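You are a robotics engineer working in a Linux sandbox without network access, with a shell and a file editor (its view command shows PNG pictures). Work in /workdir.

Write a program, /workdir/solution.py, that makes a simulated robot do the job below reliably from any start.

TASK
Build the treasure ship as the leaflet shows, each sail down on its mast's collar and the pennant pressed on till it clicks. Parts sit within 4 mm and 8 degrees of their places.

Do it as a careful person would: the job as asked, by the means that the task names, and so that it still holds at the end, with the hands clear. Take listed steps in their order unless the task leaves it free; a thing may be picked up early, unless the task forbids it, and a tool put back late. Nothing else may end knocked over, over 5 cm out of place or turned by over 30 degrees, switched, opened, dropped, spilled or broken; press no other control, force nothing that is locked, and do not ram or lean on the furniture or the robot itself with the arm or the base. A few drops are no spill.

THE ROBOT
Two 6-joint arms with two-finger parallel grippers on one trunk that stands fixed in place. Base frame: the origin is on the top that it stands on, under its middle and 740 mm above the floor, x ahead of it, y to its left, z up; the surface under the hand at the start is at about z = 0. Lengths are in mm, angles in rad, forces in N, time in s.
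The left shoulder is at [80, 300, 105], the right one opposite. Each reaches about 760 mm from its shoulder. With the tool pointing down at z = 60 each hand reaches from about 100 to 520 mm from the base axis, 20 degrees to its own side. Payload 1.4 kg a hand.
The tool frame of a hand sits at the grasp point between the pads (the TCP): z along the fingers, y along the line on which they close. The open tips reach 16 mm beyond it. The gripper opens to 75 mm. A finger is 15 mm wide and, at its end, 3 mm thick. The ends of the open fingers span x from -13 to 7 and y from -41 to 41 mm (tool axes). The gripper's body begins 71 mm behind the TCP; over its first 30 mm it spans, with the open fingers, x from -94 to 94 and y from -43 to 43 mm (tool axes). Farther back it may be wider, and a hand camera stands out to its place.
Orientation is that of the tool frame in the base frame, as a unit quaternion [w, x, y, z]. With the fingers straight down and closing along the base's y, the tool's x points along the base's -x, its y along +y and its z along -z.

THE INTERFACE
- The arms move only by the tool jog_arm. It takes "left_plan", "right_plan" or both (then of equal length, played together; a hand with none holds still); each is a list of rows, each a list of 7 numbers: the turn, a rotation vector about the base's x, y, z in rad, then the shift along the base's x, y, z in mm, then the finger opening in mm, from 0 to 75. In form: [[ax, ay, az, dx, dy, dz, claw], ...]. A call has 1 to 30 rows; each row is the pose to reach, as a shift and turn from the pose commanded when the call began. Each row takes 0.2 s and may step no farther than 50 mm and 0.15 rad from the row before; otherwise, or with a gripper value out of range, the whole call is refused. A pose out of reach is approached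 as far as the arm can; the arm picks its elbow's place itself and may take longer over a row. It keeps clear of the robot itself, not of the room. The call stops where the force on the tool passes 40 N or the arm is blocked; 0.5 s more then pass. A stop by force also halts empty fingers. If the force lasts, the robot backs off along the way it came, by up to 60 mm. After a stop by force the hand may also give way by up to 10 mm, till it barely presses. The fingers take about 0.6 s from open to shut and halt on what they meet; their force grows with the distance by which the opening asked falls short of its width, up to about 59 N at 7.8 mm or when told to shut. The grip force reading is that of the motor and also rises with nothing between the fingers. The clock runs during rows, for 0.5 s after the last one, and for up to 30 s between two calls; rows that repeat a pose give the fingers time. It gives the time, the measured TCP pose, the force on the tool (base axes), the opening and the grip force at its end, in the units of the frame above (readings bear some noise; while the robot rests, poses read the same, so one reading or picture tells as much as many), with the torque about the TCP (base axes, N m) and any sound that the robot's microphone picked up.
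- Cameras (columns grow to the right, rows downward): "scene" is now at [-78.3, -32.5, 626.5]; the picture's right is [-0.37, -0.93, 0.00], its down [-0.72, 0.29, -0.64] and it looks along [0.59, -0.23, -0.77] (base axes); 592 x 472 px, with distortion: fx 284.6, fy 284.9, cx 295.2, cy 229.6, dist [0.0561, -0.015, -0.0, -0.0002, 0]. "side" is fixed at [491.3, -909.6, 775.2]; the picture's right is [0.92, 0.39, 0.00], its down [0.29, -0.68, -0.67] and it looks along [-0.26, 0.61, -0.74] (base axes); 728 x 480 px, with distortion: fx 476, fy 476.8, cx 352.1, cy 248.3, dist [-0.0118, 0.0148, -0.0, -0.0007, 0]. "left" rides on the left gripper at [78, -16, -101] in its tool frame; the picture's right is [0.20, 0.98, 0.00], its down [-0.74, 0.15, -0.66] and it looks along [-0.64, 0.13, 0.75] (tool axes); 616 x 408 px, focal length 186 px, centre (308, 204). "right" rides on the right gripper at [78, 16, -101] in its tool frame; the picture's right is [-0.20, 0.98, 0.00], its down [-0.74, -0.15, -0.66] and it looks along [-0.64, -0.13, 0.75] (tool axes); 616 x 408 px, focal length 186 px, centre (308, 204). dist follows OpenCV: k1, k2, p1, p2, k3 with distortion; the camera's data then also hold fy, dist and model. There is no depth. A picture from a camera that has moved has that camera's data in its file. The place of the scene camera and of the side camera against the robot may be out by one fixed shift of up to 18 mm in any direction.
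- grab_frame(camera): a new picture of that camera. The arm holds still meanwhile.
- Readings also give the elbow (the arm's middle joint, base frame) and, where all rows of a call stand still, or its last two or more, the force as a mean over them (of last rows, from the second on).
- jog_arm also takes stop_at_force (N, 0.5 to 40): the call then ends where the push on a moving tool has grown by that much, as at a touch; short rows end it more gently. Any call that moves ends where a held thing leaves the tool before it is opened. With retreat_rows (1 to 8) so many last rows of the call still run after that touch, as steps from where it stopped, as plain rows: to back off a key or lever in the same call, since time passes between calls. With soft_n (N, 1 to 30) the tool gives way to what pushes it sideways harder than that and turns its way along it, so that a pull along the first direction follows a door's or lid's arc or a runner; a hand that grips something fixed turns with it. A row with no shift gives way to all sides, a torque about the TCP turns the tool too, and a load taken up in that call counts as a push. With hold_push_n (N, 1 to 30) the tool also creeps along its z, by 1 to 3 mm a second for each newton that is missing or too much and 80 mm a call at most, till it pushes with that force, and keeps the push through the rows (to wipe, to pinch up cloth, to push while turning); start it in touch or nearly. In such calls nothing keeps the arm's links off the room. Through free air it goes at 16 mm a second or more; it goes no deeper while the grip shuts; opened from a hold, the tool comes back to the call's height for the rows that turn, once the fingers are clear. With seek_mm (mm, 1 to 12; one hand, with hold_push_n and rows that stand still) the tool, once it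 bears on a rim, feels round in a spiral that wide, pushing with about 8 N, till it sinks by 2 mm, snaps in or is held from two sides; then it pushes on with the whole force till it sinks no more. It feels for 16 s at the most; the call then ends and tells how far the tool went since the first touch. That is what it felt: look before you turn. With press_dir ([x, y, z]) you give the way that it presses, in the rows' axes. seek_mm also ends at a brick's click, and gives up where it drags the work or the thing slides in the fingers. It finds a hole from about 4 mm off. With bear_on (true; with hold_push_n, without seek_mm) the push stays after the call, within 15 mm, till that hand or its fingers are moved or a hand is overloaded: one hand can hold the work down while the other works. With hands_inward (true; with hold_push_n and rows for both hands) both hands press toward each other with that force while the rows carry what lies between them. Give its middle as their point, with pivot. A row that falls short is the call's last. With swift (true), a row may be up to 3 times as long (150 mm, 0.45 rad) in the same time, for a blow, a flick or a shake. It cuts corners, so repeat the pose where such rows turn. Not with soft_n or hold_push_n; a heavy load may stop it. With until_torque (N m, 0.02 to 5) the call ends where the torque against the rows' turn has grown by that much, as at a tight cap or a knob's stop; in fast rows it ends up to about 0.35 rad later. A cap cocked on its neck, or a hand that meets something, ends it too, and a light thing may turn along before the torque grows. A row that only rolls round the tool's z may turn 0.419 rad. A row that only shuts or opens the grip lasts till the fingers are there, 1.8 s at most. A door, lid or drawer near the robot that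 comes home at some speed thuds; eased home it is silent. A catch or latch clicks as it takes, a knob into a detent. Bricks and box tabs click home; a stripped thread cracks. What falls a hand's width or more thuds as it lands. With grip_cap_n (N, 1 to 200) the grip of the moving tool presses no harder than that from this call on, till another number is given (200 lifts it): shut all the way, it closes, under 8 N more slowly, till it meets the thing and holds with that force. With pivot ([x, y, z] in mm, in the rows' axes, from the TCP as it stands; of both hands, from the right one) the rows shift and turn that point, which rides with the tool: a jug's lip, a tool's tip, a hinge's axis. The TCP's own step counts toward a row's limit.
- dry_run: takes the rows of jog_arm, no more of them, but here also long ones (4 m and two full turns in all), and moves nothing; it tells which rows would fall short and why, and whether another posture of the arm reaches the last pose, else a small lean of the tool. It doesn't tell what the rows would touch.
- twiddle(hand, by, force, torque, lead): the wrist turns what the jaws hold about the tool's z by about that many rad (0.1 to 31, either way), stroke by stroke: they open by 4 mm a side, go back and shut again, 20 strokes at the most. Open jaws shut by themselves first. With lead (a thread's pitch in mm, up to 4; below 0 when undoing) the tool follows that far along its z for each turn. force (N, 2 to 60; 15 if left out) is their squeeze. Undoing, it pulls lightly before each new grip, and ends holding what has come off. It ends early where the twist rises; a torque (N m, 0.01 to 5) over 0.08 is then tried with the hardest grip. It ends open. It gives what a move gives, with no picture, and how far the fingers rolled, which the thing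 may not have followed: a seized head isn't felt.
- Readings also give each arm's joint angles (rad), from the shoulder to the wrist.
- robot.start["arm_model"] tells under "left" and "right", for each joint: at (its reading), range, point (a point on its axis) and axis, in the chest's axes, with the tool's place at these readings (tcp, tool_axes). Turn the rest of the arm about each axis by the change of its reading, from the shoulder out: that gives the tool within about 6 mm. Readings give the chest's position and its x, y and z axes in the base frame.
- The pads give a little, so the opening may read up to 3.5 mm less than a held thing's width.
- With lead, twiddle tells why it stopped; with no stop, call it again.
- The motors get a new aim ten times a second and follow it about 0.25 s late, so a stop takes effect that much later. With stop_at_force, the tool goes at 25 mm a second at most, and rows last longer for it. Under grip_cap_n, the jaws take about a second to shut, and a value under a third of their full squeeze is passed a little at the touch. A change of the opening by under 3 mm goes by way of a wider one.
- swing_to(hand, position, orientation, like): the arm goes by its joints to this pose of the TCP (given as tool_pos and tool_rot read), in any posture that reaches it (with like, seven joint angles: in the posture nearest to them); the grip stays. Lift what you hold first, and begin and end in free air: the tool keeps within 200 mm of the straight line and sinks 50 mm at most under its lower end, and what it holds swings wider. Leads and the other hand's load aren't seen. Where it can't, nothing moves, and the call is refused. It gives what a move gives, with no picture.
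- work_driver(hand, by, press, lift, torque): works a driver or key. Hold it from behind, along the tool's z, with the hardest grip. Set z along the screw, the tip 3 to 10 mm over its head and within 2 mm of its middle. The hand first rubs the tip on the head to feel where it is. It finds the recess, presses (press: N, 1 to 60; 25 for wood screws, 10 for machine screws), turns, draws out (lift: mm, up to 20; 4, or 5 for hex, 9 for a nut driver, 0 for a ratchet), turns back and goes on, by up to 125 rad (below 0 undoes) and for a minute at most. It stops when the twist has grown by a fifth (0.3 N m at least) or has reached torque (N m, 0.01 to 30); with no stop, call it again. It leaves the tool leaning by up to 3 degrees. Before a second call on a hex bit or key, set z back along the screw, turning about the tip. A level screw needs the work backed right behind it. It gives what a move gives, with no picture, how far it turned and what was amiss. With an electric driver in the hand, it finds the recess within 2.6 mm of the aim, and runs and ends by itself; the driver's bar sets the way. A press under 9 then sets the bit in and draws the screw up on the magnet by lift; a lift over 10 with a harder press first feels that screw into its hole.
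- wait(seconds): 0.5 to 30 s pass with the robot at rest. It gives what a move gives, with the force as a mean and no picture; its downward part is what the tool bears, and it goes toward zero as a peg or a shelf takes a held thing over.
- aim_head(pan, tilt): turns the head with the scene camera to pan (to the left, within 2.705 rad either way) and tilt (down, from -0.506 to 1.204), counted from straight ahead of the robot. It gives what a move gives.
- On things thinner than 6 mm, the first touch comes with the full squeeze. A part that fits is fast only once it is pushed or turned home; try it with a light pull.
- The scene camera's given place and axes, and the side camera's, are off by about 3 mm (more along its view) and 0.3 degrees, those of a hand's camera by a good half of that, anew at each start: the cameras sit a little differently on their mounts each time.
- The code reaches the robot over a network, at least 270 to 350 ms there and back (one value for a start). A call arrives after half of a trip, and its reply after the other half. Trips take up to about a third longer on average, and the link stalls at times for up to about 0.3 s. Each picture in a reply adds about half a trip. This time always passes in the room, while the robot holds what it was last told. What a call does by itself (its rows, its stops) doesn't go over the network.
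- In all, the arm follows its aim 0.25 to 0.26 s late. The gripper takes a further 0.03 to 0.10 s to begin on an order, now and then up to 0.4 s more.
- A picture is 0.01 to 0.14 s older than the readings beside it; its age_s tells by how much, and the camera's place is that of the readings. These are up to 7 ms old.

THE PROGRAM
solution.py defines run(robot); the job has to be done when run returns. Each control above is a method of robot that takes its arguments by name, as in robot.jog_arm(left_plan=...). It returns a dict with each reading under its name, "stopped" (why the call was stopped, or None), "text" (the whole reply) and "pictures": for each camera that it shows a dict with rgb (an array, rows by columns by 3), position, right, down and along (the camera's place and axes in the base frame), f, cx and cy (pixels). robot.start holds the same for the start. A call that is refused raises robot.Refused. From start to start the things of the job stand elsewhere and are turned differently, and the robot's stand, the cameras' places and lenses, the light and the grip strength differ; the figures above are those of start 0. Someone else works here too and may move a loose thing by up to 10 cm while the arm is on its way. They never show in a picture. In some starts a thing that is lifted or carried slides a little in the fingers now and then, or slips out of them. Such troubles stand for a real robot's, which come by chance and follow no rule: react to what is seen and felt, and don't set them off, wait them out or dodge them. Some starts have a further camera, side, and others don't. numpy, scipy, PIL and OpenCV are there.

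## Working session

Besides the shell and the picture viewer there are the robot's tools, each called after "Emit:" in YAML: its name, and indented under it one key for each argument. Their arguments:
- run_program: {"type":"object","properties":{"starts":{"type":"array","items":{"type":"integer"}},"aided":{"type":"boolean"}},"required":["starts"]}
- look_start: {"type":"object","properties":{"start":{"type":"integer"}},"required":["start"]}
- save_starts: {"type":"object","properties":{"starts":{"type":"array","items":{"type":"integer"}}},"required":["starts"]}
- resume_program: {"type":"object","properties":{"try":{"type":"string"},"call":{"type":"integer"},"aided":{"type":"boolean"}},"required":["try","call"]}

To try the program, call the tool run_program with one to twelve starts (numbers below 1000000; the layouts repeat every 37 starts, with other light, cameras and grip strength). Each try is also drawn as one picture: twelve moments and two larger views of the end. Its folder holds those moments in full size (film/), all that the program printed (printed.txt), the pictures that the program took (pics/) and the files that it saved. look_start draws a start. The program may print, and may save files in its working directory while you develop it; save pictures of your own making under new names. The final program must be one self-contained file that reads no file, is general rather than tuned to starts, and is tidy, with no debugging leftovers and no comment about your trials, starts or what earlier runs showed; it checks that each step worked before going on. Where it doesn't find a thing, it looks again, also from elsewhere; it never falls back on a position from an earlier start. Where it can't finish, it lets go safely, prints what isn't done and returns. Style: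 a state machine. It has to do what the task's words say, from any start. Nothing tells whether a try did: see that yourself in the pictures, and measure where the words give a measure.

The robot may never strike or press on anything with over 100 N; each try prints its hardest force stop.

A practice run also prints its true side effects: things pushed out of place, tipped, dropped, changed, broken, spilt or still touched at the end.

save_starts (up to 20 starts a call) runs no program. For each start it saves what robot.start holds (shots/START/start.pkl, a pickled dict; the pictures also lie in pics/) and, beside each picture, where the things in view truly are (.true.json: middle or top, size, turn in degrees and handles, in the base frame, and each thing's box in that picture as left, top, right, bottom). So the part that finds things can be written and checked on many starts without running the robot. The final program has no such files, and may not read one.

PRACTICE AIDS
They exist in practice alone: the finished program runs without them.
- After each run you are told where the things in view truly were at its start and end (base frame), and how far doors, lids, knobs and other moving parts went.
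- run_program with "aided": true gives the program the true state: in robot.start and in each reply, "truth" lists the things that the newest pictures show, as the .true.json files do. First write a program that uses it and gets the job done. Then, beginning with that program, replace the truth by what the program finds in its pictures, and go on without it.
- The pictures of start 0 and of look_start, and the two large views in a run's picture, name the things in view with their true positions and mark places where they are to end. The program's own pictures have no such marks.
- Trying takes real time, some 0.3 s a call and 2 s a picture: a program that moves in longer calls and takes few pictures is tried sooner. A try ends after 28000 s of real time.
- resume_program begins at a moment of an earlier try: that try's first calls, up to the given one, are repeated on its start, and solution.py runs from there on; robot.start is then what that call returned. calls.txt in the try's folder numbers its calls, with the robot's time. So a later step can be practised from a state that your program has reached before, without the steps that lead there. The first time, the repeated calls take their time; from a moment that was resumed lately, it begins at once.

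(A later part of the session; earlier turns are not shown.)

```bash
cd /workdir; cat src/75_survey.py
```

```text
# --------------------------------------------------------------------------
# Finding things: the big ones with the scene camera, the parts with the hands' cameras.
# --------------------------------------------------------------------------

Suspect = namedtuple("Suspect", "odds kind pose views")


@functools.lru_cache(maxsize=None)
def viewpoints(side):
    """Postures all over the table in which the hand's camera looks down, and the camera's poses."""
    joints = np.random.default_rng(0).uniform((-1.8, -0.8, 1.15, 0.0, -0.7, -1.9), (1.8, 1.1, 2.6, 1.35, 0.7, 1.9), (14000, 6))
    tools = forward(side, joints)
    cameras, (x, _, z) = tools @ camera_mount(side), tools[:, :3, 3].T
    good = (cameras[:, 2, 2] < -0.3) & (tools[:, 2, 2] < -0.4) & (z > 120) & (cameras[:, 2, 3] > 130) & (z < 380) & (x > 40) & (x < 620)
    return joints[good], cameras[good]


def point_camera(rig, points, weights, near, arms=(), ignored=(), used=(), faces=np.eye(3)):
    """Bring a camera to where it best sees some points and the broad side of faces, from so near, and not from where it has been."""
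    best = 0.0, None, None
    centre = np.average(points, axis=0, weights=weights)
    for arm in arms or rig.arms.values():
        joints, cameras = viewpoints(arm.side)
        x, y, z = np.moveaxis(apply(inverse(cameras), points).astype(np.float32), -1, 0)
        framed = (np.abs(x) < 1.4 * z) & (y > -0.95 * z) & (y < np.minimum(np.maximum(np.abs(x) - 0.55 * z, -0.1 * z), 0.3 * z))
        worth = framed * np.clip(3 - 2 * np.sqrt(x * x + y * y + z * z) / near, 0, 1) * weights
        sights, other = unit(cameras[:, :3, 3] - centre), rig.other(arm)
        ease = norm(sights @ faces) / (1 + norm((joints - arm.joints) * JOINT_WEIGHTS) / 2500)
        for eye in used:
            ease *= np.clip(norm(np.cross(sights, unit(eye - centre))) / (0.9 if other.held else 0.5), 0.1, 1)
        order = np.argsort(-worth.sum(1) * ease)[:3000]
        space, screens = rig.space(arm), rig.bodies(*ignored) + ([other.gripper()] if other.held else [])
        free = (i for batch in np.array_split(order, 60) for i in batch[space.gap(joints[batch]) > 22])
        for i in itertools.islice(free, 12):
            value = worth[i] @ unscreened(points, cameras[i, :3, 3], screens) * ease[i]
            best = max(best, (value, arm, joints[i]), key=lambda choice: choice[0])
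    _, arm, joints = best
    if arm is None:
        raise Setback("no camera gets a view")
    if not rig.other(arm).held:
        rig.park(rig.other(arm), joints)
    rig.travel(arm, joints)
    return arm


def point_camera_at(rig, shape, pose, near=235, **options):
    points = apply(pose, shape.skin[::10])
    return point_camera(rig, points, np.ones(len(points)), near, faces=pose[:3, :3] / np.sqrt(shape.high - shape.low), **options)


def sighting_of(view, kind, pose, doubt, screens):
    """The best fit near a pose, and how much speaks for it in edges and colour."""
    sighting = fit_shape(view, kind.shape, pose, doubt, screens)
    return sighting, min(sighting.quality, sighting.telltale + 0.17) * math.sqrt(paint_agreement(view, kind.shape, sighting.pose, screens))


def scene_view(rig, pan=0.0):
    rig.robot.aim_head(pan=pan, tilt=0.9)
    view = View(rig.robot.grab_frame(camera="scene")["pictures"]["scene"])
    view.blot_balls(np.vstack([arm.balls() for arm in rig.arms.values()]))
    view.balance(view.cast_at(np.linspace(HEAD_BALLS[1, :3], HEAD_BALLS[8, :3], 60), "steel"))
    return view


def find_table(rig):
    """Raise the arms where they are, and fence the table off from the room around it."""
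    for arm in rig.arms.values():
        rig.calibrate_camera(arm)
        rig.follow(arm, [arm.joints, RAISED + arm.joints * (1, 0, 0, 0, 0, 1)])
        rig.calibrate_camera(arm)
    rig.table = (_, right), (far, left) = table_bounds(scene_view(rig))
    note("table", rig.table.ravel())  # dev
    rig.barriers += [block(2000, 2000, 2000, shift(x, y, 0)) for x, y in ((far + 1000, 0), (0, left + 1020), (0, right - 1020))]


def find_fixtures(rig):
    """Find the hull, the trays and the leaflet; the head and the arms turn till they are all seen."""
    camera, wide = Node(np.eye(4)), spread(10, 10, 0.4, 4)
    for widest, pan in itertools.product((1.3, 0.1, 0.6), (0, -0.45, 0.45)):
        missing = {HULL, LEAFLET, RIGGING_TRAY, CARGO_TRAY} - {thing.kind for thing in rig.things}
        if not missing:
            return
        for arm in rig.arms.values():
            rig.park(arm, widest=widest)
        view = scene_view(rig, pan)
        camera.local = view.pose
        rig.belief.reset(camera, spread(9, 9, 0.3, 0.3))
        maps, places = EdgeMaps(view.halved(), rig.bodies()), table_places(rig.table, 9)
        found = [(*sighting_of(view, kind, pose, wide, [])[::-1], kind)
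                 for kind in (HULL, LEAFLET) if kind in missing for pose in maps.spot(kind, [np.eye(4)], places, 4, 4)]
        for bare, quarter in itertools.product(maps.spot(BARE_TRAY, [np.eye(4)], places, 2, 1), BARE_TRAY.symmetries):
            pose = fit_shape(view, BARE_TRAY.shape, bare @ quarter, wide).pose
            for kind in (RIGGING_TRAY, CARGO_TRAY):
                sighting, score = sighting_of(view, kind, pose, spread(1, 1, 0.1, 0.2), [])
                fittings = apply(pose, kind.shape.points[kind.shape.points[:, 2] > 15])
                wooden = likeness(view.sample(view.project(fittings)[0]), np.array(PAINT["wood"]))
                found.append((score + 0.0006 * ((wooden - 0.3) * view.shows(fittings)).sum(), sighting, kind))
        seen = {}  # dev
        for score, sighting, kind in sorted(found, key=lambda item: -item[0]):
            pose = shift(*sighting.pose[:2, 3], 0) @ turn(2, heading(sighting.pose))
            if score > 0.48 and all(thing.kind is not kind and norm(thing.pose[:3, 3] - pose[:3, 3]) > 100 for thing in rig.things):
                rig.note_resting(Thing(kind), pose)
                rig.belief.loosen(rig.things[-1], spread(8, 0, 0, 0))
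                rig.measure(view, camera, rig.things[-1])
                seen[rig.things[-1]] = score  # dev
        dev_look(rig, None, view, seen)  # dev


def find_fixture_again(rig, thing):
    """Look for the hull or a tray that has been moved; what lay on it is taken to have gone along."""
    old, riders = thing.pose, [other for other in rig.things if other.kind.pinches
                               and (np.abs(apply(inverse(thing.pose), other.middle)) < thing.shape.high)[:2].all()]
    top = max(apply(other.pose, other.shape.corners)[:, 2].max() for other in riders + [thing])
    rig.landmarks[thing], rig.unexplored = SEEN, [block(*2 * thing.shape.high[:2] + 160, top, old)]
    for arm in sorted(rig.arms.values(), key=lambda arm: norm(arm.tool.pose[:3, 3] - thing.middle)):
        with contextlib.suppress(Setback):
            rig.park(arm)
    rig.unexplored, view = [], scene_view(rig)
    places = table_places(rig.table, 9)
    poses = EdgeMaps(view.halved(), []).spot(thing.kind, [np.eye(4)], places[norm(places - old[:3, 3]) < 250], 6, 4)
    poses = [old] + [shift(pose[:3, 3]) @ turn(2, heading(old)) for pose in poses] + [pose for pose in poses if abs(heading(inverse(old) @ pose)) < 0.7]
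    sighting, score = max((sighting_of(view, thing.kind, pose, spread(10, 10, 0.4, 4), []) for pose in poses), key=lambda found: found[1])
    if score < 0.35:
        raise Setback(f"the {thing.kind.name} isn't found")
    rig.note_resting(thing, shift(*sighting.pose[:2, 3], 0) @ turn(2, heading(sighting.pose)))
    rig.belief.loosen(thing, spread(8, 0, 0, 0))
    riders = [other for other in riders if other.parent is World]
    for other in riders:
        other.local, other.parent = inverse(old) @ other.local, thing
    calibrate_arm(rig, min(rig.arms.values(), key=lambda arm: (bool(arm.held), norm(arm_base(arm.side) - thing.middle))), thing)
    for other in riders:
        rig.note_resting(other, other.pose)


def calibrate_arm(rig, arm, landmark):
    """Look at a landmark till it is clear how far the arm is off its readings."""
    used = []
    for _ in range(4):
        with contextlib.suppress(Setback):
            point_camera_at(rig, landmark.shape, landmark.pose, 290, arms=[arm], ignored=[landmark], used=used)
            if rig.look(arm, landmark)[0] > 0.6:
                return
        used.append(arm.camera.pose[:3, 3])


def floor_heights(rig, places):
    """The height of the table, tray or deck at each place."""
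    heights = np.zeros(len(places))
    for thing in rig.things:
        level = {HULL: DECK, RIGGING_TRAY: TRAY_FLOOR, CARGO_TRAY: TRAY_FLOOR}.get(thing.kind)
        if level:
            near = np.flatnonzero(norm(places[:, :2] - thing.middle[:2]) < thing.shape.radius)
            over = thing.shape.inside(apply(inverse(thing.pose), places[near] * (1, 1, 0) + (0, 0, level - 2))).any(1)
            heights[near[over]] = level
    return heights


class Search:
    """A look over the table for missing parts. A part counts as found once views from several sides speak for it."""

    RANGE, EVEN, WORTH_A_LOOK, SURE = 390.0, 0.42, 0.07, 0.33  # EVEN is the score of a fit that speaks neither way.

    def __init__(self, rig, missing, fallen, around=None):
        self.rig, self.missing, self.fallen, self.suspects = rig, missing, fallen, []
        grids = table_places(rig.table, 3), table_places(rig.table, 36)
        self.places, self.cells = (grid + np.outer(floor_heights(rig, grid), Z) for grid in grids)
        self.cells = self.cells + 15 * Z
        self.unseen = unscreened(self.cells, np.array([150.0, 0, 900]), rig.bodies()) * 1.0
        self.unseen *= ball_gaps(np.insert(self.cells, 3, 0, axis=1), FIXED_BALLS) > 0
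        if not fallen:
            self.places = self.places[self.places[:, 2] < DECK]
        if around is not None:
            self.places = self.places[norm(self.places[:, :2] - around[:2]) < 230]
            self.unseen *= np.exp(-0.5 * (norm(self.cells[:, :2] - around[:2]) / 90) ** 2)
        self.unseen /= self.unseen.sum()

    def run(self, most_views):
        for _ in range(most_views):
            self.suspects = sorted((s for s in self.suspects if self.is_wanted(s)), key=lambda s: -s.odds)
            left = self.unseen.sum()
            if not self.missing or (left < 0.12 and not self.suspects):
                return
            aimed = self.suspects.pop(0) if self.suspects and self.suspects[0].odds > 0.6 * left - 0.06 else None
            try:
                self.take_in(self.face(aimed) if aimed else point_camera(self.rig, self.cells, self.unseen, 290), aimed)
            except Setback as setback:
                note("search:", setback)  # dev
                continue

    def face(self, suspect, **options):
        return point_camera_at(self.rig, suspect.kind.shape, suspect.pose, used=[view.eye for view in suspect.views], **options)

    def is_wanted(self, suspect):
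        """Whether such a part is missing, and no known thing fills its place or stands in line with it."""
        core, eye = apply(suspect.pose, suspect.kind.shape.skin[::8]), suspect.views[0].eye
        taken = any((thing.shape.distance(apply(inverse(thing.pose), core + 3 * Z)) < 2).mean() > 0.35 for thing in self.rig.things)
        parts = [(thing.shape, thing.pose) for thing in self.rig.things if thing.kind.pinches]
        in_line = unscreened(core + 40 * unit(core - eye), eye, parts).mean() < 0.4
        return not taken and not in_line and any(thing.kind is suspect.kind for thing in self.missing)

    def judge(self, view, camera, kind, pose):
        """How much a view speaks for a part at about this pose; 0 where too little of it would show."""
        screens, skin = self.rig.bodies(), kind.shape.skin[::4]
        if view.shows(apply(pose, skin), screens).mean() < 0.5:
            return 0.0
        doubt = resting_doubt(kind, pose, 1.0, 3.0) + self.rig.belief.doubt(World, camera, pose[:3, 3])
        sighting, score = sighting_of(view, kind, pose, doubt, screens)
        if sighting.count < 20 or view.shows(apply(sighting.pose, skin), screens).mean() < 0.5:
            return 0.0
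        return score - self.EVEN - 0.03 * (lean(pose) > 0.3)

    def take_in(self, arm, aimed):
        rig, view = self.rig, self.rig.hand_view(arm)
        view.blot_balls(np.vstack([FIXED_BALLS - (0, 0, 0, 6), rig.other(arm).balls()]))
        view.blot(view.clear, arm.gripper()[0].solids, arm.tool.pose)
        rig.look(arm, *(thing for thing in rig.things if thing.kind is HULL), view=view)
        found = {self.accept(suspect, arm): suspect for suspect in self.confirm(view, arm, aimed) if self.is_wanted(suspect)}
        self.scan(view, arm)
        for thing, suspect in found.items():
            if rig.belief.own_doubt(thing)[2, 2] > 1:
                rig.look(self.face(suspect._replace(views=[view]), ignored=[thing]), thing)

    def confirm(self, view, arm, aimed):
        """Weigh the suspects that a view shows from a new side; gives those that are sure now, the surest first."""
        waiting, sure = [], []
        for suspect in [aimed] * bool(aimed) + self.suspects:
            middle = apply(suspect.pose, suspect.kind.shape.middle)
            fresh = all(norm(unit(middle - view.eye) - unit(middle - earlier.eye)) > 0.3 for earlier in suspect.views)
            shown = suspect is aimed or (fresh and norm(middle - view.eye) < self.RANGE)
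            odds = self.judge(view, arm.camera, suspect.kind, suspect.pose) * (1 if fresh else 0.5) if shown else 0.0
            dev_suspect("again", suspect, odds)  # dev
            weighed = suspect._replace(odds=suspect.odds + odds, views=suspect.views + [view])
            if odds > self.WORTH_A_LOOK / 2 and weighed.odds > self.SURE:
                sure.append(weighed)
            elif odds and weighed.odds > self.WORTH_A_LOOK * 0.7 * len(weighed.views) and odds > -self.WORTH_A_LOOK:
                waiting.append(weighed)
            elif not odds and suspect is not aimed:
                waiting.append(suspect)
        self.suspects = waiting
        return sorted(sure, key=lambda s: -s.odds)

    def accept(self, suspect, arm):
        """Take a suspect as found, resting in the way that best fits all views of it."""
        kind, view, poses = suspect.kind, suspect.views[-1], [suspect.pose]
        if not self.rig.stand_at(kind, suspect.pose):
            maps, apart = self.edge_maps(view), norm((self.places - apply(suspect.pose, kind.shape.middle))[:, :2])
            poses += [pose for rest in kind.rests for pose in maps.spot(kind, [rest], self.places[apart < kind.shape.radius], 3, 3)]
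        thing = next(thing for thing in self.missing if thing.kind is kind)
        self.missing.remove(thing)
        self.rig.note_resting(thing, max(poses, key=lambda pose: sum(self.judge(seen, arm.camera, kind, pose) for seen in suspect.views)))
        self.rig.measure(view, arm.camera, thing)
        note("found", thing.kind.name, suspect.odds, len(suspect.views), truth_of(thing))  # dev
        return thing

    def edge_maps(self, view):
        return EdgeMaps(view, [body for body in self.rig.bodies() if not (self.fallen and body[0] is HULL.shape)])

    def scan(self, view, arm):
        rig, maps, places = self.rig, self.edge_maps(view), self.places[norm(self.places - view.eye) < self.RANGE]
        for kind in dict.fromkeys(thing.kind for thing in self.missing):
            poses = [pose for _, _, pose in rig.stands(kind) if kind not in SAILS and norm(pose[:3, 3] - view.eye) < self.RANGE]
            rests = kind.rests[bool(poses):None if self.fallen else 1]
            poses += maps.spot(kind, rests, places, *((10, 5) if self.fallen else (5, 2)))
            suspects = [Suspect(self.judge(view, arm.camera, kind, pose), kind, pose, [view]) for pose in poses]
            self.suspects += [suspect for suspect in suspects if suspect.odds > self.WORTH_A_LOOK]
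            for suspect in suspects: dev_suspect("spot", suspect, None)  # dev
        self.unseen *= 1 - 0.9 * view.shows(self.cells, rig.bodies()) * np.clip((self.RANGE + 20 - norm(self.cells - view.eye)) / 100, 0, 1)


def survey(rig):
    """Find all things at the start; gives the parts that weren't found."""
    find_table(rig)
    find_fixtures(rig)
    parts = [Thing(step.kind) for step in STEPS]
    hull = next((thing for thing in rig.things if thing.kind is HULL), None)
    if hull is None:
        return parts
    racks = [thing.pose for thing in rig.things if thing.kind is RIGGING_TRAY]
    rig.unexplored = [block(800, 1800, 85 if racks else 210, shift(400, 0, 0))]
    rig.unexplored += [block(190, 110, 215, pose @ shift(0, 50, 0)) for pose in racks]
    for arm in rig.arms.values():
        calibrate_arm(rig, arm, hull)
    Search(rig, parts, fallen=False).run(32)
    if parts:
        Search(rig, parts, fallen=True).run(26)
    rig.unexplored, rig.landmarks = [], {thing: SEEN for thing in rig.things if thing.kind in LANDMARKS}
    return parts
```

```bash
cd /workdir; cat src/80_plans.py src/60_grasps.py
```

```text
# --------------------------------------------------------------------------
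# Plans: which hand takes a part how, and where it is laid down to be taken anew.
# --------------------------------------------------------------------------

# One carry of a part, from one pose to another with one grasp; the last one ends in its seat.
Move = namedtuple("Move", "cost arm thing grasp width source target last")
# The poses that a part may have at one place, and by hand and grasp the cost of holding it there and the best of the poses.
Station = namedtuple("Station", "poses costs picks")


def free_spots(rig, thing):
    """Level places with room around them: one for each hand, and two that both reach."""
    places = table_places(rig.table, 20)
    places[:, 2] = floor_heights(rig, places)
    reach = 2 * min(thing.shape.radius, 40) + 24
    patches = places[:, None] + level(np.vstack([circle(reach, corners=12), circle(reach / 2, corners=6)]), 4)
    even = (floor_heights(rig, patches.reshape(-1, 3)).reshape(len(places), -1) == places[:, 2:]).all(1)
    bare = shape_gaps(np.insert(patches, 3, 0, axis=-1), rig.obstacles(thing)).min(1) > 3
    places = places[even & bare & (places[:, 2] < DECK)]
    above = np.insert(places + 60 * Z, 3, 15, axis=1)
    crowd = np.vstack([FIXED_BALLS] + [carried(other.pose, other.kind.balls) for other in rig.things if other is not thing])
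    room = np.minimum(ball_gaps(above, crowd[crowd[:, 2] > 18]), 100)
    left, right = (norm(places - arm_base(side)) for side in SIDES)
    spots = []
    for strain in (np.abs(left - 320), np.abs(right - 320)) + (np.maximum(np.abs(left - 300), np.abs(right - 300)),) * 2:
        taken = sum(norm(places - spot) < 60 for spot in spots)
        spots += list(places[np.argsort((strain / 80) ** 2 + 200 / np.maximum(room, 1) + 9 * taken)[:1]])
    return spots


def layovers(rig, thing, lying):
    """Poses in which a part can be left for a while, each with a cost for the risk that it falls over there."""
    kind, obstacles = thing.kind, rig.obstacles(thing)
    rests = kind.rests[1:] if lying else kind.rests[:kind not in (RUDDER, LARGE_SAIL) + MASTS]
    berths = [(spot, rest, 1.0 * (kind in SAILS)) for spot in free_spots(rig, thing) for rest in rests]
    berths += [(place[:3, 3], np.eye(4), 0.0) for _, _, place in rig.stands(kind) if not lying and kind is not RUDDER]
    balls = kind.balls[norm(kind.balls[:, :3] * (1, 1, 0.5)) > 14]
    return [(pose, risk) for spot, rest, risk in berths
            for pose in shift(spot) @ turn(2, np.arange(0, 360 / (kind.folds if lean(rest) < 0.1 else 1), 30) * DEG) @ rest
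            if shape_gaps(carried(shift(0, 0, 9) @ pose, balls), obstacles).min() > 1]


class Planner:
    """Finds the cheapest chain of moves that brings one part to its seat, or, if more is to be built first, to a place to wait."""

    PER_MOVE, GOOD_ENOUGH, AWKWARD = 3.0, 11.0, 7.5
    TWISTS = np.array([10, -10, 18, -18]) * DEG

    def __init__(self, rig, thing, step, seat, shunned, built_first=()):
        self.rig, self.thing, self.grasps, self.obstacles = rig, thing, grasps_of(thing.kind), rig.obstacles(thing)
        self.first, self.stations, self.waits = self.start(step, shunned), [], bool(built_first)
        self.obstacles += built_first
        swings = swings_of(rig, thing, seat)
        seats = (seat @ turn(2, swings)[:, None] @ thing.kind.symmetries).reshape(-1, 4, 4)
        self.last = self.station(seats, step.clear + HOVER, PLAY_TO_LEAVE, apply(seat, step.entries[0] * Z), 0.8 * np.abs(swings))

    def station(self, poses, rise, play, watched, surcharge):
        costs, picks = zip(*(grasp_costs(arm, self.grasps, poses, self.obstacles, rise, play, watched, surcharge)
                             for arm in self.rig.arms.values()))
        return Station(poses, np.array(costs), np.array(picks))

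    def at_rest(self, pose, risk, rise=LIFT, shunned=()):
        poses = pose @ self.thing.kind.symmetries
        axes = (poses @ self.grasps.poses[:, None])[..., :3, :3]
        surcharge = risk + sum(2.5 * ((axes * tool[:3, :3]).sum((-1, -2)) > 2.85) for tool in shunned)
        return self.station(poses, rise, PLAY_TO_TAKE, apply(pose, self.thing.shape.middle), surcharge)

    def start(self, step, shunned):
        """Where the part is now. If it is hard to get at, it is taken askew: the fingers turn it as they shut."""
        thing = self.thing
        choices = [self.at_rest(thing.pose, 0.0, LIFT if thing.parent is World else step.clear + HOVER, shunned)]
        if choices[0].costs.min() > self.AWKWARD and thing.parent is World:
            askew = shift(thing.middle) @ turn(2, self.TWISTS) @ shift(-thing.middle) @ thing.pose
            choices += [self.at_rest(pose, 3 + 5 * abs(twist), LIFT, shunned) for pose, twist in zip(askew, self.TWISTS)]
        return min(choices, key=lambda station: station.costs.min())

    def move_to(self, station, onward):
        costs = self.first.costs + station.costs
        index = hand, grasp = np.unravel_index(costs.argmin(), costs.shape)
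        source, target = (end.poses[end.picks[index]] for end in (self.first, station))
        return Move(costs[index] + onward, list(self.rig.arms.values())[hand], self.thing,
                    self.grasps.poses[grasp], self.grasps.widths[grasp], source, target, station is self.last), station, index

    def cheapest(self):
        """The first move of the cheapest chain over the stations known so far, with its end and its hand and grasp."""
        costs = np.array([station.costs.ravel() for station in [self.last] + self.stations])
        between = np.array([(costs + row).min(1) for row in costs]) + self.PER_MOVE
        onward = np.r_[0, between[0, 1:]]
        for _ in range(3):
            onward = np.minimum(onward, (between + onward).min(1))
        onward[0] = np.inf if self.waits else 0
        return min(map(self.move_to, [self.last] + self.stations, onward), key=lambda choice: choice[0].cost)

    def best(self):
        """The move to make. Layovers are worked out only where they may pay; what the robot balks at is struck out."""
        detours = [(False, self.GOOD_ENOUGH), (True, 4 * self.GOOD_ENOUGH)]
        while True:
            move, station, index = self.cheapest()
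            if detours and move.cost > detours[0][1] and np.isfinite(self.first.costs.min()):
                self.stations += [self.at_rest(*layover) for layover in layovers(self.rig, self.thing, detours.pop(0)[0])]
            elif np.isinf(move.cost):
                return move
            elif self.rig.balks(move.arm, move.source @ move.grasp):
                self.first.costs[index] = np.inf
            elif self.rig.balks(move.arm, move.target @ move.grasp):
                station.costs[index] = np.inf
            else:
                return move


def plan_move(rig, things, step, seat, shunned):
    """The next move toward a step, with whichever of these parts is handiest."""
    planners = sorted((Planner(rig, thing, step, seat, shunned) for thing in things), key=lambda planner: planner.cheapest()[0].cost)
    for planner in planners:
        move = planner.best()
        if np.isfinite(move.cost):
            return move
    raise Setback(f"no way to bring the {step.name} to its place")


def seat_of(step, hull):
    bearers = [other for other in STEPS if other.name == step.bearer]
    return (seat_of(bearers[0], hull) if bearers else hull.pose) @ shift(step.seat)


def plan_early_move(rig, thing, step, hull, shunned):
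    """A move that brings a part out of a place where the ship would be in the way by the time of its step; else None."""
    earlier = STEPS[:STEPS.index(step)]
    built = [(other.kind.shape, seat_of(other, hull)) for other in earlier]
    obstacles = built + rig.obstacles(thing, *(part for part in rig.things if any(part.kind is other.kind for other in earlier)))
    poses = thing.pose @ thing.kind.symmetries
    costs = [grasp_costs(arm, grasps_of(thing.kind), poses, obstacles, LIFT, PLAY_TO_TAKE, thing.middle)[0] for arm in rig.arms.values()]
    if np.isfinite(costs).sum() > 2:
        return None
    move = Planner(rig, thing, step, seat_of(step, hull), shunned, built).best()
    return move if np.isfinite(move.cost) else None


def place_to_leave(rig, arm):
    """Where an arm can lay down what it holds, as it holds it."""
    thing, choices = arm.held, []
    grasps = Grasps(inverse(thing.local)[None], np.array([arm.width]), np.zeros(1))
    for pose, risk in layovers(rig, thing, lying=False) + layovers(rig, thing, lying=True):
        poses = pose @ thing.kind.symmetries
        costs, picks = grasp_costs(arm, grasps, shift(0, 0, 3) @ poses, rig.obstacles(thing), LIFT, PLAY_TO_LEAVE, pose[:3, 3])
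        choices.append((costs[0] + risk + 6 * (lean(pose) > 0.3), poses[picks[0]]))
    cost, pose = min(choices, key=lambda choice: choice[0], default=(np.inf, None))
    return pose if np.isfinite(cost) else None


# A push round a mast: the arm, the tool's axes, the point of the sail that the fingertips keep to, and how far it goes.
Stroke = namedtuple("Stroke", "cost arm axes point angle")
RUN_UP, STROKE_STEP = 20 * DEG, 5 * DEG


def stroke_tools(pose, axes, point, angles):
    return shift(apply(pose @ turn(2, angles), point)) @ axes @ shift(0, 0, -11)


def strokes(rig, thing, pose, angle):
    """The ways in which shut fingers can swing a sail or the pennant by this angle or some of it, each with its cost."""
    way, run_up = np.sign(angle), round(RUN_UP / STROKE_STEP)
    angles = way * STROKE_STEP * np.arange(-run_up, abs(angle) / STROKE_STEP + 2)[:, None]
    swung = inverse(pose @ turn(2, np.where(angles * way > 0, angles, 0)))
    azimuth, pitch, roll = np.mgrid[0:360:30, 10:80:20, -90:91:30].reshape(3, -1) * DEG
    axes = tool_pose(np.zeros(3), azimuth, pitch) @ turn(2, roll)
    for (rank, vane), aside, arm in itertools.product(enumerate(thing.kind.vanes), (5.0, 8.0), rig.arms.values()):
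        point = vane + way * aside * Y
        space = Space(arm, hand_balls(arm.side, 0), rig.obstacles(thing))
        usable = axes[arm.solve(stroke_tools(pose, axes, point, angles[:run_up + 2]))[1].min(0) > 0.12]
        for chosen in usable:
            tools = stroke_tools(pose, chosen, point, angles) @ shift(np.outer((0, -0.5, -1), STAND_OFF * Z))
            balls = carried(swung @ tools, space.hand)
            own = thing.shape.distance(balls[..., :3].reshape(-1, 3)).reshape(balls.shape[:-1]) - balls[..., 3]
            if own[0].min() < 5:
                continue
            joints, room = arm.solve(tools)
            gaps = np.where((room > 0.12) & (own.min(-1) > -2.5), space.gap(joints), -1).min(1)
            count = np.cumprod(gaps > 4).sum()
            if count > run_up + 1:
                covered = min(abs(angle), abs(angles[count - 1, 0]))
                cost = 3 * (abs(angle) - covered) + (count < len(angles)) + 15 / gaps[:count].min() + 0.2 / room[:count].min()
                yield Stroke(cost + 0.6 * rank, arm, chosen, point, way * covered)


def plan_stroke(rig, thing):
    return min(strokes(rig, thing, thing.pose, -heading(thing.local)), key=lambda stroke: stroke.cost, default=None)


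def swings_of(rig, thing, seat):
    """By how much a part may be turned as it goes in, since it can be swung round afterwards."""
    swings = [0.0]
    for step in (20 * DEG, -20 * DEG) if thing.kind in SAILS else ():
        for swing in step * np.arange(1, 7):
            if all(stroke.angle != -step for stroke in strokes(rig, thing, seat @ turn(2, swing), -step)):
                break
            swings.append(swing)
    return np.array(swings)
# --------------------------------------------------------------------------
# Grasps, and what it costs to use them at a pose.
# --------------------------------------------------------------------------

STAND_OFF, LIFT, HOVER = 50.0, 35.0, 16.0
PLAY_TO_TAKE, PLAY_TO_LEAVE = 9.0, 5.0
PAD_SPOTS = ((-3.2, 3, 0.2), (-1.5, 10, 0.6), (3.8, 13.2, 3), (-5, 13.2, 3))  # x and z on the pad, and the cost of holding there
Grasps = namedtuple("Grasps", "poses widths costs")


@functools.lru_cache(maxsize=None)
def grasps_of(kind):
    """Tool poses in the part's frame: from all round each pinch, wherever the fingers meet nothing else of it."""
    found = []
    points = np.vstack([kind.shape.points, kind.shape.skin])
    for pinch, sign, (pad_x, pad_z, cost) in itertools.product(kind.pinches, (1, -1), PAD_SPOTS):
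        closing = sign * np.asarray(pinch.axis)
        from_above = make_pose(pinch.point, np.transpose([np.cross(closing, -Z), closing, -Z]))
        poses = from_above @ turn(1, np.arange(24) * 15 * DEG) @ shift(-pad_x, 0, -pad_z)
        x, y, z = np.moveaxis(apply(inverse(poses), points), -1, 0)
        in_finger = (np.abs(y) > pinch.width / 2 + 0.5) & (z < 17) & (x < FINGER_EDGE + 2) & (x > finger_section(z)[0] - 2)
        too_deep = (z < -44) | ((z < 24 - STAND_OFF) & (np.abs(x) < 14))
        found += [(pose, pinch.width, pinch.cost + cost) for pose in poses[~(in_finger | too_deep).any(1)]]
    return Grasps(*(np.array(column) for column in zip(*found)))


def opening_for(width, play):
    return min(WIDE_OPEN, width + 2 * play)


def closing_hand(side, width, play):
    """The balls of the open hand, and of its fingers' ends on their way to a part."""
    hands = [hand_balls(side, opening) for opening in np.linspace(opening_for(width, play), width, 3)]
    return np.vstack(hands[:1] + [hand[hand[:, 2] > 0] for hand in hands[1:]])


def clearance_costs(space, joints):
    """The cost of passing through stages of joint angles, one column to a candidate, so near to things."""
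    costs = np.full(joints.shape[1], np.inf)
    slim = np.flatnonzero(space.hand[:, 3] < 5)
    for first in range(0, len(costs), 150):
        batch = first + np.flatnonzero(space.gap(joints[0, first:first + 150]) > -0.5)
        if len(batch):
            gaps = space.gaps(joints[:, batch]).min(0)
            tips, body = gaps[:, slim].min(1), np.delete(gaps, slim, axis=1).min(1)
            costs[batch] = np.where((tips > -0.5) & (body > 2.5), 4 / np.maximum(tips + 1, 0.5) + 16 / np.maximum(body, 1), np.inf)
    return costs


def grasp_costs(arm, grasps, poses, obstacles, rise, play, watched, surcharge=0.0):
    """For each grasp of a part that may have any of some poses: its least cost, and the index of that pose.

    The hand has to get there along its fingers and to rise from there; the camera should see the watched point.
    """
    side, tools = arm.side, poses @ grasps.poses[:, None]
    joints, room = arm.solve(tools)
    lowest = (tools[..., 2, :3] @ hand_balls(side, 20)[-21:, :3].T).min(-1) + tools[..., 2, 3]
    costs = 0.25 / np.maximum(room, 0.1) + 1.5 * (1 + tools[..., 2, 2]) + 0.4 * joints[..., 4] ** 2 + grasps.costs[:, None] + surcharge
    costs[(room < 0.1) | (tools[..., 2, 2] > 0.3) | (lowest < 15)] = np.inf
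    for width in np.unique(grasps.widths):
        tried = np.isfinite(costs) & (grasps.widths == width)[:, None]
        if not tried.any():
            continue
        at = tools[tried]
        stages = np.array([at, at @ shift(0, 0, -STAND_OFF / 2), at @ shift(0, 0, -STAND_OFF)]
                          + [shift(0, 0, height) @ at for height in np.linspace(0, rise, int(rise / 36) + 2)[1:]])
        joints, room = arm.solve(stages)
        smooth = (room.min(0) > 0.1) & (np.abs(joints - joints[0]).max((0, 2)) < 0.9)
        extra = np.full(len(at), np.inf)
        extra[smooth] = clearance_costs(Space(arm, closing_hand(side, width, play), obstacles), joints[:, smooth])
        cameras = stages[-1] @ camera_mount(side)
        local = apply(inverse(cameras), watched)
        sight_lines = np.insert(np.linspace(cameras[:, :3, 3], watched, 9)[1:-1], 3, 0, axis=-1)
        extra += np.clip(6 * (np.abs(local[:, 1]) / np.maximum(local[:, 2], 1) - 0.9), 0, 3)
        costs[tried] += extra + 1.5 * (shape_gaps(sight_lines, obstacles).min(0) < 2)
    return costs.min(1), costs.argmin(1)
```

```bash
cd /workdir; cat src/45_parts.py src/55_belief.py
```

```text
# --------------------------------------------------------------------------
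# The kit. A part's frame lies under the axis along which it goes in, x toward the bow.
# --------------------------------------------------------------------------

DECK, TRAY_FLOOR = 40.0, 8.0
SLOT_X, MIZZEN_X, CABIN_X, CHEST_X, MAIN_X, BARREL_X, FORE_X = -127.85, -105.8, -68.75, -13.8, 20.25, 54.25, 94.25
Pinch = namedtuple("Pinch", "point axis width cost")


class Kind:
    """A sort of thing: its shape, in how many turns about z it looks alike, where it can be pinched,
    and where it can be pushed to swing it round a mast."""

    ROUND = 24

    def __init__(self, name, shape, folds=1, pinches=(), vanes=()):
        self.name, self.shape, self.folds, self.pinches, self.vanes = name, shape, folds, pinches, vanes
        self.symmetries = turn(2, np.arange(folds) * 2 * math.pi / folds)
        cells = np.unique(np.round(np.vstack([shape.corners, shape.skin]) / 14), axis=0, return_index=True)[1]
        self.balls = np.insert(np.vstack([shape.corners, shape.skin])[cells], 3, 6.0, axis=1)

    def rests(self):
        """The poses in which it can lie on the floor at the origin, the upright one first."""
        bodies = [ConvexHull(solid.rings.reshape(-1, 3)) for solid in self.shape.solids]
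        centre = np.average([body.points.mean(0) for body in bodies], axis=0, weights=[body.area for body in bodies])
        planes = ConvexHull(self.shape.corners - centre).equations
        downs = [-Z]
        for *down, offset in planes:
            beside = (planes[:, :3] @ down < 0.9999) & (planes[:, :3] @ down > 0)
            slant = np.sqrt(1 - (planes[beside, :3] @ down) ** 2)
            footing = ((planes[beside, :3] @ down * offset - planes[beside, 3]) / slant).min(initial=9)
            alike = (self.symmetries[:, :3, :3] @ down) @ np.transpose(downs)
            if footing > max(0.5, -0.05 * offset) and (np.abs(alike) if self is BARREL else alike).max() < 0.93:
                downs.append(np.array(down))
        poses = [turn(1, math.acos(-np.clip(d[2], -1, 1))) @ turn(2, -math.atan2(d[1], d[0] + 1e-9)) for d in downs]
        return [shift(*-apply(pose, self.shape.middle)[:2], -apply(pose, self.shape.corners)[:, 2].min()) @ pose for pose in poses]


def pinch_row(height, axis, width, cost, aside):
    """A pinch through the middle, and one to either side of it."""
    return [Pinch(height * Z + k * aside * np.cross(Z, axis), axis, width, cost + 1.5 * abs(k)) for k in (0, -1, 1)]


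def hull_kind():
    half = [(-140.4, 26.9), (-105.2, 37.6), (-45.4, 42.6), (44, 41.5), (94.2, 30.4), (129.3, 15.7)]
    outline = np.array([(x, -y) for x, y in half] + half[::-1])
    body = stack([(outline * (0.88, 0.8), 0), (outline, 15.3), (outline, 29.3), (outline, DECK)], ["any", "brown", "red", "deck"], 1.0)
    bow = stack([([(110.5, -22.8), (128.6, -17.2), (128.6, 17.2), (110.5, 22.8)], DECK), (rectangle(7.9, 27.8, 137.2), 58.2)], "red")
    pins = [prism(circle(5.9, CABIN_X, y, 12), DECK, DECK + 7.4, "wood", 0.6) for y in (-14, 14)]
    holes = [rectangle(12, 7.7, SLOT_X), circle(9.7, MIZZEN_X), rectangle(30, 42.1, CHEST_X), circle(11.5, MAIN_X),
             circle(22.4, BARREL_X, 20), circle(22.4, BARREL_X, -20), circle(9.7, FORE_X)]
    return Kind("hull", Shape([body, bow] + pins, [loop(level(hole, DECK), Z, DARK_INSIDE, "deck") for hole in holes], 2.0))


def barrel_kind():
    rim = circle(19.8)
    hoops = [loop(level(rim, z), level(unit(rim), 0), DARK_LINE, "wood") for z in (5.6, 11.6, 17.6, 23.6)]
    return Kind("barrel", Shape([prism(rim, 0, 29.5, "wood", 1.5)], hoops), Kind.ROUND,
                [Pinch((0, 0, 22), Y, 20, 0), Pinch((0, 0, 16), Y, 20, 0)])


def chest_kind():
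    arc = [(13.9, 19.4), (12.1, 23.6), (7, 27)]
    lid = plate(arc + [(0, 28.2)] + [(-x, z) for x, z in arc[::-1]], -20, 20, "yellow", 0.8)
    return Kind("chest", Shape([prism(rectangle(27.8, 39.9), 0, 19.4, "brown", 0.3), lid]), 2,
                pinch_row(19, Y, 40, 0, 7) + pinch_row(12, X, 28, 0, 10) + [Pinch((0, 0, 16), X, 28, 1.5)])


def cabin_kind():
    marks = [loop(level(rectangle(27.2, 37), 26.5), Z, BORDER, "white")]
    for quarter in range(4):
        wall, (half, places) = turn(2, quarter * math.pi / 2), ((26.1, (-9, 9)), (21, (-13, 0, 13)))[quarter % 2]
        marks += [loop(apply(wall, upright(rectangle(8.8, 7.9, x, 13.8), -half)), apply(wall, -Y), DARK_INSIDE, "white") for x in places]
    return Kind("cabin", Shape([prism(rectangle(42, 52.2), 0, 26.5, "white", 0.35)], marks), 2,
                pinch_row(16, X, 42, 0, 14) + pinch_row(16, Y, 52, 0.2, 11))


def roof_kind():
    eave = rectangle(47.9, 55.9)
    solids = [prism(rectangle(25, 35), 0, 7.7, "green", 0.8), stack([(eave, 7.7), (eave, 13.7), (rectangle(3, 28.3), 26)], "green", 0.7)]
    return Kind("roof", Shape(solids), 2, pinch_row(11, X, 48, 0, 14) + pinch_row(11, Y, 56, 0.3, 12))


def rudder_kind():
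    pieces = [rectangle(30.7, 21.7, -7.35, 44.75), rectangle(9.4, 17.7, 0, 25.05),
              [(-35, 0), (-15.2, 0), (-15.2, 38.2), (-22.7, 38.2), (-35, 28.3)]]
    pinches = [Pinch((x, 0, z), Y, 6, cost) for x, z, cost in ((-6, 46, 0), (-16, 46, 0.3), (1, 49, 0.4), (-26, 24, 1), (-25, 9, 1))]
    return Kind("rudder", Shape([plate(piece, -3, 3, "blue", 0.85) for piece in pieces]), 1,
                pinches + [Pinch((-7.35, 0, 47), X, 30.7, 1), Pinch((-25.1, 0, 8), X, 19.8, 2)])


def mast_kind(name, diameter, collar, length):
    shaft, tip = circle(diameter - 0.2), circle(diameter - 3.3)
    solids = [stack([(tip, 0), (shaft, 3.5), (shaft, length - 3.8), (tip, length - 0.3)], "wood", 0.3),
              prism(circle(diameter + 6.5), collar - 4, collar - 0.1, "dark", 0.6)]
    shape, heights = Shape(solids), [collar - 25] + list(np.linspace(collar + 20, length - 8, 4))
    shape.importance[np.abs(shape.points[:, 2:] - (1, collar - 2, length - 1)).min(1) < 3] = 3
    return Kind(name, shape, Kind.ROUND, [Pinch((0, 0, z), Y, diameter, abs(z - collar - 20) / 60) for z in heights])


def sail_kind(name, paint, mast, fore, aft, height):
    outline = np.array([(fore / aft, 0), (fore / aft, 0.8), (-0.45, 1), (-0.85, 0.8), (-1, 0.42), (-0.94, 0)]) * (aft, height)
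    ring, back, upper = mast + 8, mast / 2 + 6.45, 0.62 * height
    solids, marks = [plate(outline, back - 2.85, back, paint, 0.4)], []
    for z in (0, upper):
        solids.append(prism(circle(ring), z, z + 9.8, "wood", 0.3))
        marks.append(loop(level(circle(mast + 0.7), z + 9.8), Z, BORDER, "any"))
    for i, (length, rise) in enumerate(((0.91, 0.055), (0.94, 0.117), (0.91, 0.187), (0.84, 0.264), (0.63, 0.349))):
        seam = np.array([(0, 0), (-length * (fore + aft), length * rise * height)]) + (fore - 1, (0.131 + 0.137 * i) * height)
        marks += [Mark(upright(seam, back - 2.85), -Y, DARK_LINE, paint), Mark(upright(seam, back), Y, DARK_LINE, paint)]
    pinches = [Pinch((-u * aft, back - 1.45, v * height), Y, 3, 0) for u, v in ((0.5, 0.82), (0.72, 0.68), (0.78, 0.42), (0.5, 0.55))]
    pinches += [Pinch((0, (back - ring / 2) / 2, upper + 5), Y, back + ring / 2, 0.5), Pinch((0, 0, 5), X, ring, 5)]
    pinches += [Pinch((0, 0, upper + 5), turn(2, a * DEG)[:3, 0], ring, 2.5 + abs(a) / 10) for a in (0, -15, 15)]
    if fore + aft < WIDE_OPEN - 10:
        pinches.append(Pinch(((fore - aft) / 2, back - 1.45, 0.42 * height), X, fore + aft, 4))
    vanes = [(-u * aft, back - 1.45, v * height) for u, v in ((0.68, 0.68), (0.85, 0.45), (0.5, 0.88))]
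    return Kind(name, Shape(solids, marks), 1, pinches, vanes)


def pennant_kind():
    cap = stack([(circle(15.9), 0), (circle(15.9), 21.9), (circle(10), 26.1)], "yellow", 0.55)
    flag = plate([(-7, 9.2), (-7, 23.8), (-34, 17.1)], -1, 1, "yellow")
    pinches = [Pinch((0, 0, z), turn(2, a * DEG)[:3, 1], 16, abs(a) / 90 + cost) for a in range(-45, 46, 15) for z, cost in ((15, 0), (18.5, 2))]
    pinches += [Pinch((0, 0, 4), X, 16, 2), Pinch((-13, 0, 17), X, 42, 4)]
    return Kind("pennant", Shape([cap, flag], pitch=1.0), 1, pinches, [(-23, 0, 17)])


def tray_kind(name, fittings):
    rims = [prism(rectangle(250, 5, 0, y), 0, 13.6, "deck") for y in (-127.5, 127.5)]
    rims += [prism(rectangle(5, 259.8, x), 0.1, 13.5, "deck") for x in (-122.4, 122.4)]
    fittings = [prism(outline, TRAY_FLOOR, top, "wood", 0.5) for outline, top in fittings]
    return Kind(name, Shape([prism(rectangle(249, 259), 0.5, TRAY_FLOOR, "felt")] + rims + fittings, pitch=3.0), 1 if fittings else 4)


def leaflet_kind():
    board = stack([(rectangle(421, 4, 0, -95), 6), (rectangle(421, 4, 0, 54), 265)], "white")
    return Kind("leaflet", Shape([board], pitch=5.0))


@functools.lru_cache(maxsize=None)
def gripper_shape(opening):
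    """The gripper as its camera sees it; only the outlines of the fingers count as edges."""
    solids = [prism(rectangle(106, 110, -42), -90, -48, "any"), prism(rectangle(66, 66, -44), -200, -90, "any")]
    for sign in (1, -1):
        rings = [(np.array([(x, inner), (FINGER_EDGE, inner), (FINGER_EDGE, outer), (x, outer)]) * (1, sign) + (0, sign * opening / 2), z)
                 for z, x, inner, outer in FINGER]
        solids += [stack(rings[:2], "any"), stack(rings[1:], "any")]
    shape = Shape(solids, pitch=2.5)
    shape.lengths *= (shape.points[:, 2] > -38) & ((np.abs(shape.directions[:, 2]) > 0.1) | (shape.points[:, 2] > 14))
    shape.kinds[:] = OUTLINE
    return shape


HULL, BARREL, CHEST, CABIN, ROOF = hull_kind(), barrel_kind(), chest_kind(), cabin_kind(), roof_kind()
RUDDER, PENNANT, LEAFLET = rudder_kind(), pennant_kind(), leaflet_kind()
SHORT_MAST, TALL_MAST = mast_kind("short mast", 8, 66, 146), mast_kind("tall mast", 10, 84, 200)
SMALL_SAIL = sail_kind("small sail", "canvas", 8, 12.9, 45.8, 74)
LARGE_SAIL = sail_kind("large sail", "red", 10, 17.9, 72.1, 100)
PEGS, RACK_HOLES = ((-10, 5), (-40, -75), (75, -75)), ((-70, 85), (0, 85), (70, 85))
RIGGING_TRAY = tray_kind("rigging tray", [(rectangle(180, 30, 0, 85), 25.8)] + [(circle(7, x, y, 10), 23) for x, y in PEGS])
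CARGO_TRAY = tray_kind("cargo tray", [(rectangle(50, 22, -65, 70), 23.5)])
BARE_TRAY = tray_kind("tray", [])
MASTS, SAILS, LANDMARKS = (SHORT_MAST, TALL_MAST), (SMALL_SAIL, LARGE_SAIL), (HULL, RIGGING_TRAY, CARGO_TRAY)

# A step of the leaflet: the part, the step whose part bears it (None: the hull), its seat on that, the height
# over the seat from which it goes straight down, and the heights at which it enters a hole or goes over a mast.
Step = namedtuple("Step", "name kind bearer seat clear entries")
STEPS = (Step("port barrel", BARREL, None, (BARREL_X, 20, DECK - 10), 10, (10,)),
         Step("starboard barrel", BARREL, None, (BARREL_X, -20, DECK - 10), 10, (10,)),
         Step("chest", CHEST, None, (CHEST_X, 0, DECK - 10), 10, (10,)),
         Step("cabin", CABIN, None, (CABIN_X, 0, DECK), 8, (7.5,)),
         Step("roof", ROOF, "cabin", (0, 0, 20.5), 8, (7,)),
         Step("rudder", RUDDER, None, (SLOT_X, 0, DECK - 34), 34, (18,)),
         Step("aft mast", SHORT_MAST, None, (MIZZEN_X, 0, DECK - 24), 24, (24,)),
         Step("tall mast", TALL_MAST, None, (MAIN_X, 0, DECK - 24), 24, (24,)),
         Step("fore mast", SHORT_MAST, None, (FORE_X, 0, DECK - 24), 24, (24,)),
         Step("aft sail", SMALL_SAIL, "aft mast", (0, 0, 66), 80, (80, 34)),
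         Step("fore sail", SMALL_SAIL, "fore mast", (0, 0, 66), 80, (80, 34)),
         Step("large sail", LARGE_SAIL, "tall mast", (0, 0, 84), 116, (116, 54)),
         Step("pennant", PENNANT, "tall mast", (0, 0, 189.5), 10.5, (10.5,)))
STANDS = [Step(kind.name, kind, tray.name, (x, y, TRAY_FLOOR), depth, (depth,))
          for kinds, tray, places, depth in ((SAILS, RIGGING_TRAY, PEGS, 15), (MASTS, RIGGING_TRAY, RACK_HOLES, 18),
                                             ([RUDDER], CARGO_TRAY, [(-44.7, 70)], 15.5)) for kind in kinds for x, y in places]
# --------------------------------------------------------------------------
# Belief: one Kalman filter over the things' poses and the robot's own errors.
# --------------------------------------------------------------------------


def carry_step(lever):
    """What a step of a pose does at the end of a lever fixed to it."""
    return np.block([[np.eye(3), -cross_matrix(lever)], [np.zeros((3, 3)), np.eye(3)]])


def in_base_axes(pose):
    return np.kron(np.eye(2), pose[:3, :3])


def about(pivot, pose, covariance):
    """The covariance of a pose whose doubt is given about a pivot."""
    lever = carry_step(pose[:3, 3] - pivot)
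    return lever @ covariance @ lever.T


class World:
    pose = np.eye(4)

    @staticmethod
    def effects(point):
        return []


class Node:
    """A pose that is known only so well, in the base frame or riding on another node."""

    def __init__(self, local, parent=World):
        self.local, self.parent = local, parent

    @property
    def pose(self):
        return self.parent.pose @ self.local

    def move(self, step):
        self.local = nudged(self.local, step)

    def own_effect(self):
        return np.eye(6)

    def effects(self, point):
        """For this node and those that bear it, how their unknowns move a pose at this point."""
        effect = carry_step(point - self.pose[:3, 3]) @ in_base_axes(self.parent.pose) @ self.own_effect()
        return [(self, effect)] + self.parent.effects(point)


class Linkage(Node):
    """The tool on the arm's foot. Each joint is off its reading by a constant and by its share of the load."""

    DOUBT = np.diag(np.array([0.7, 0.6, 0.7, 4.3, 1.4, 3.5, 0.1, 0.5, 0.7, 1.0, 1.0, 0.7]) * DEG) ** 2

    def __init__(self, side, foot):
        super().__init__(np.eye(4), foot)
        self.side, self.errors, self.joints = side, np.zeros(12), np.zeros(6)

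    def shares(self, joints):
        return np.hstack([np.eye(6), np.diag(jacobian(self.side, joints)[2] / 300 + (0, 1, 1, 0, 0, 0))])

    def read(self, joints):
        self.joints = joints
        self.local = shift(-arm_base(self.side)) @ forward(self.side, joints + self.shares(joints) @ self.errors)

    def joints_for(self, pose):
        return solve_joints(self.side, shift(arm_base(self.side)) @ inverse(self.parent.pose) @ pose)

    def reading_for(self, pose):
        """The joint readings at which the tool truly has this pose."""
        joints = self.joints_for(pose)
        return joints - self.shares(joints) @ self.errors

    def move(self, step):
        self.errors = self.errors + step
        self.read(self.joints)

    def own_effect(self):
        return jacobian(self.side, self.joints) @ self.shares(self.joints)


class Belief:
    def __init__(self):
        self.slots, self.covariance = {}, np.zeros((0, 0))

    def reset(self, node, covariance):
        """Take a node in, or forget what was learnt about it."""
        if node not in self.slots:
            self.slots[node] = slice(len(self.covariance), len(self.covariance) + len(covariance))
            self.covariance = np.pad(self.covariance, (0, len(covariance)))
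        self.covariance[self.slots[node]] = self.covariance[:, self.slots[node]] = 0
        self.loosen(node, covariance)
        return node

    def loosen(self, node, covariance):
        self.covariance[self.slots[node], self.slots[node]] += covariance

    def own_doubt(self, node):
        return self.covariance[self.slots[node], self.slots[node]].copy()

    def fade(self, node, kept, covariance):
        """Keep only a share of what was learnt about a small error."""
        slot = self.slots[node]
        node.local = nudged(np.eye(4), kept * difference(node.local, np.eye(4)))
        self.covariance[slot] *= kept
        self.covariance[:, slot] *= kept
        self.loosen(node, (1 - kept ** 2) * covariance)

    def sensitivity(self, node, other, point):
        matrix = np.zeros((6, len(self.covariance)))
        for sign, chain in ((1, node), (-1, other)):
            for link, effect in chain.effects(point):
                matrix[:, self.slots[link]] += sign * effect
        return matrix

    def doubt(self, node, other, point=None):
        """The covariance of one node's pose against another's."""
        matrix = self.sensitivity(node, other, node.pose[:3, 3] if point is None else point)
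        return matrix @ self.covariance @ matrix.T

    def learn(self, node, other, doubt, pose, covariance):
        """Take in that a node, sought with some doubt against another, was found at a pose."""
        matrix = self.sensitivity(node, other, node.pose[:3, 3])
        gain = self.covariance @ matrix.T @ np.linalg.inv(doubt)
        step = difference(pose, node.pose)
        wanted = inverse(other.pose) @ nudged(node.pose, matrix @ gain @ step)
        for _ in range(2):
            for link, slot in self.slots.items():
                link.move(gain[slot] @ step)
            step = difference(other.pose @ wanted, node.pose)
        self.covariance -= gain @ (doubt - covariance) @ gain.T
        self.covariance = (self.covariance + self.covariance.T) / 2


def sighting_slack(eye, pose, shape):
    """How far one fit may be off, mostly along the line of sight."""
    middle = apply(pose, shape.middle)
    slack = spread(0.12, 0.12, 0.15 + 12 / shape.radius, 0.1 + 12 / shape.radius)
    slack[:3, :3] += np.outer(middle - eye, middle - eye) * (0.002 + 0.2 / np.median(shape.high - shape.low)) ** 2
    return about(middle, pose, slack)


class Evidence:
    """What the picture of a sighting tells by itself, trusted only so far."""

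    def __init__(self, sighting, pose, doubt, trust):
        known = np.linalg.inv(sighting.covariance)
        self.matrix, self.vector = trust * (known - np.linalg.inv(doubt)), trust * known @ difference(sighting.pose, pose)

    def weighed(self, doubt):
        """Given this doubt beforehand: the picture's log likelihood, the step that it calls for, and the doubt left."""
        left = np.linalg.inv(np.linalg.inv(doubt) + self.matrix)
        step = left @ self.vector
        return (step @ self.vector + np.linalg.slogdet(left)[1] - np.linalg.slogdet(doubt)[1]) / 2, step, left
```

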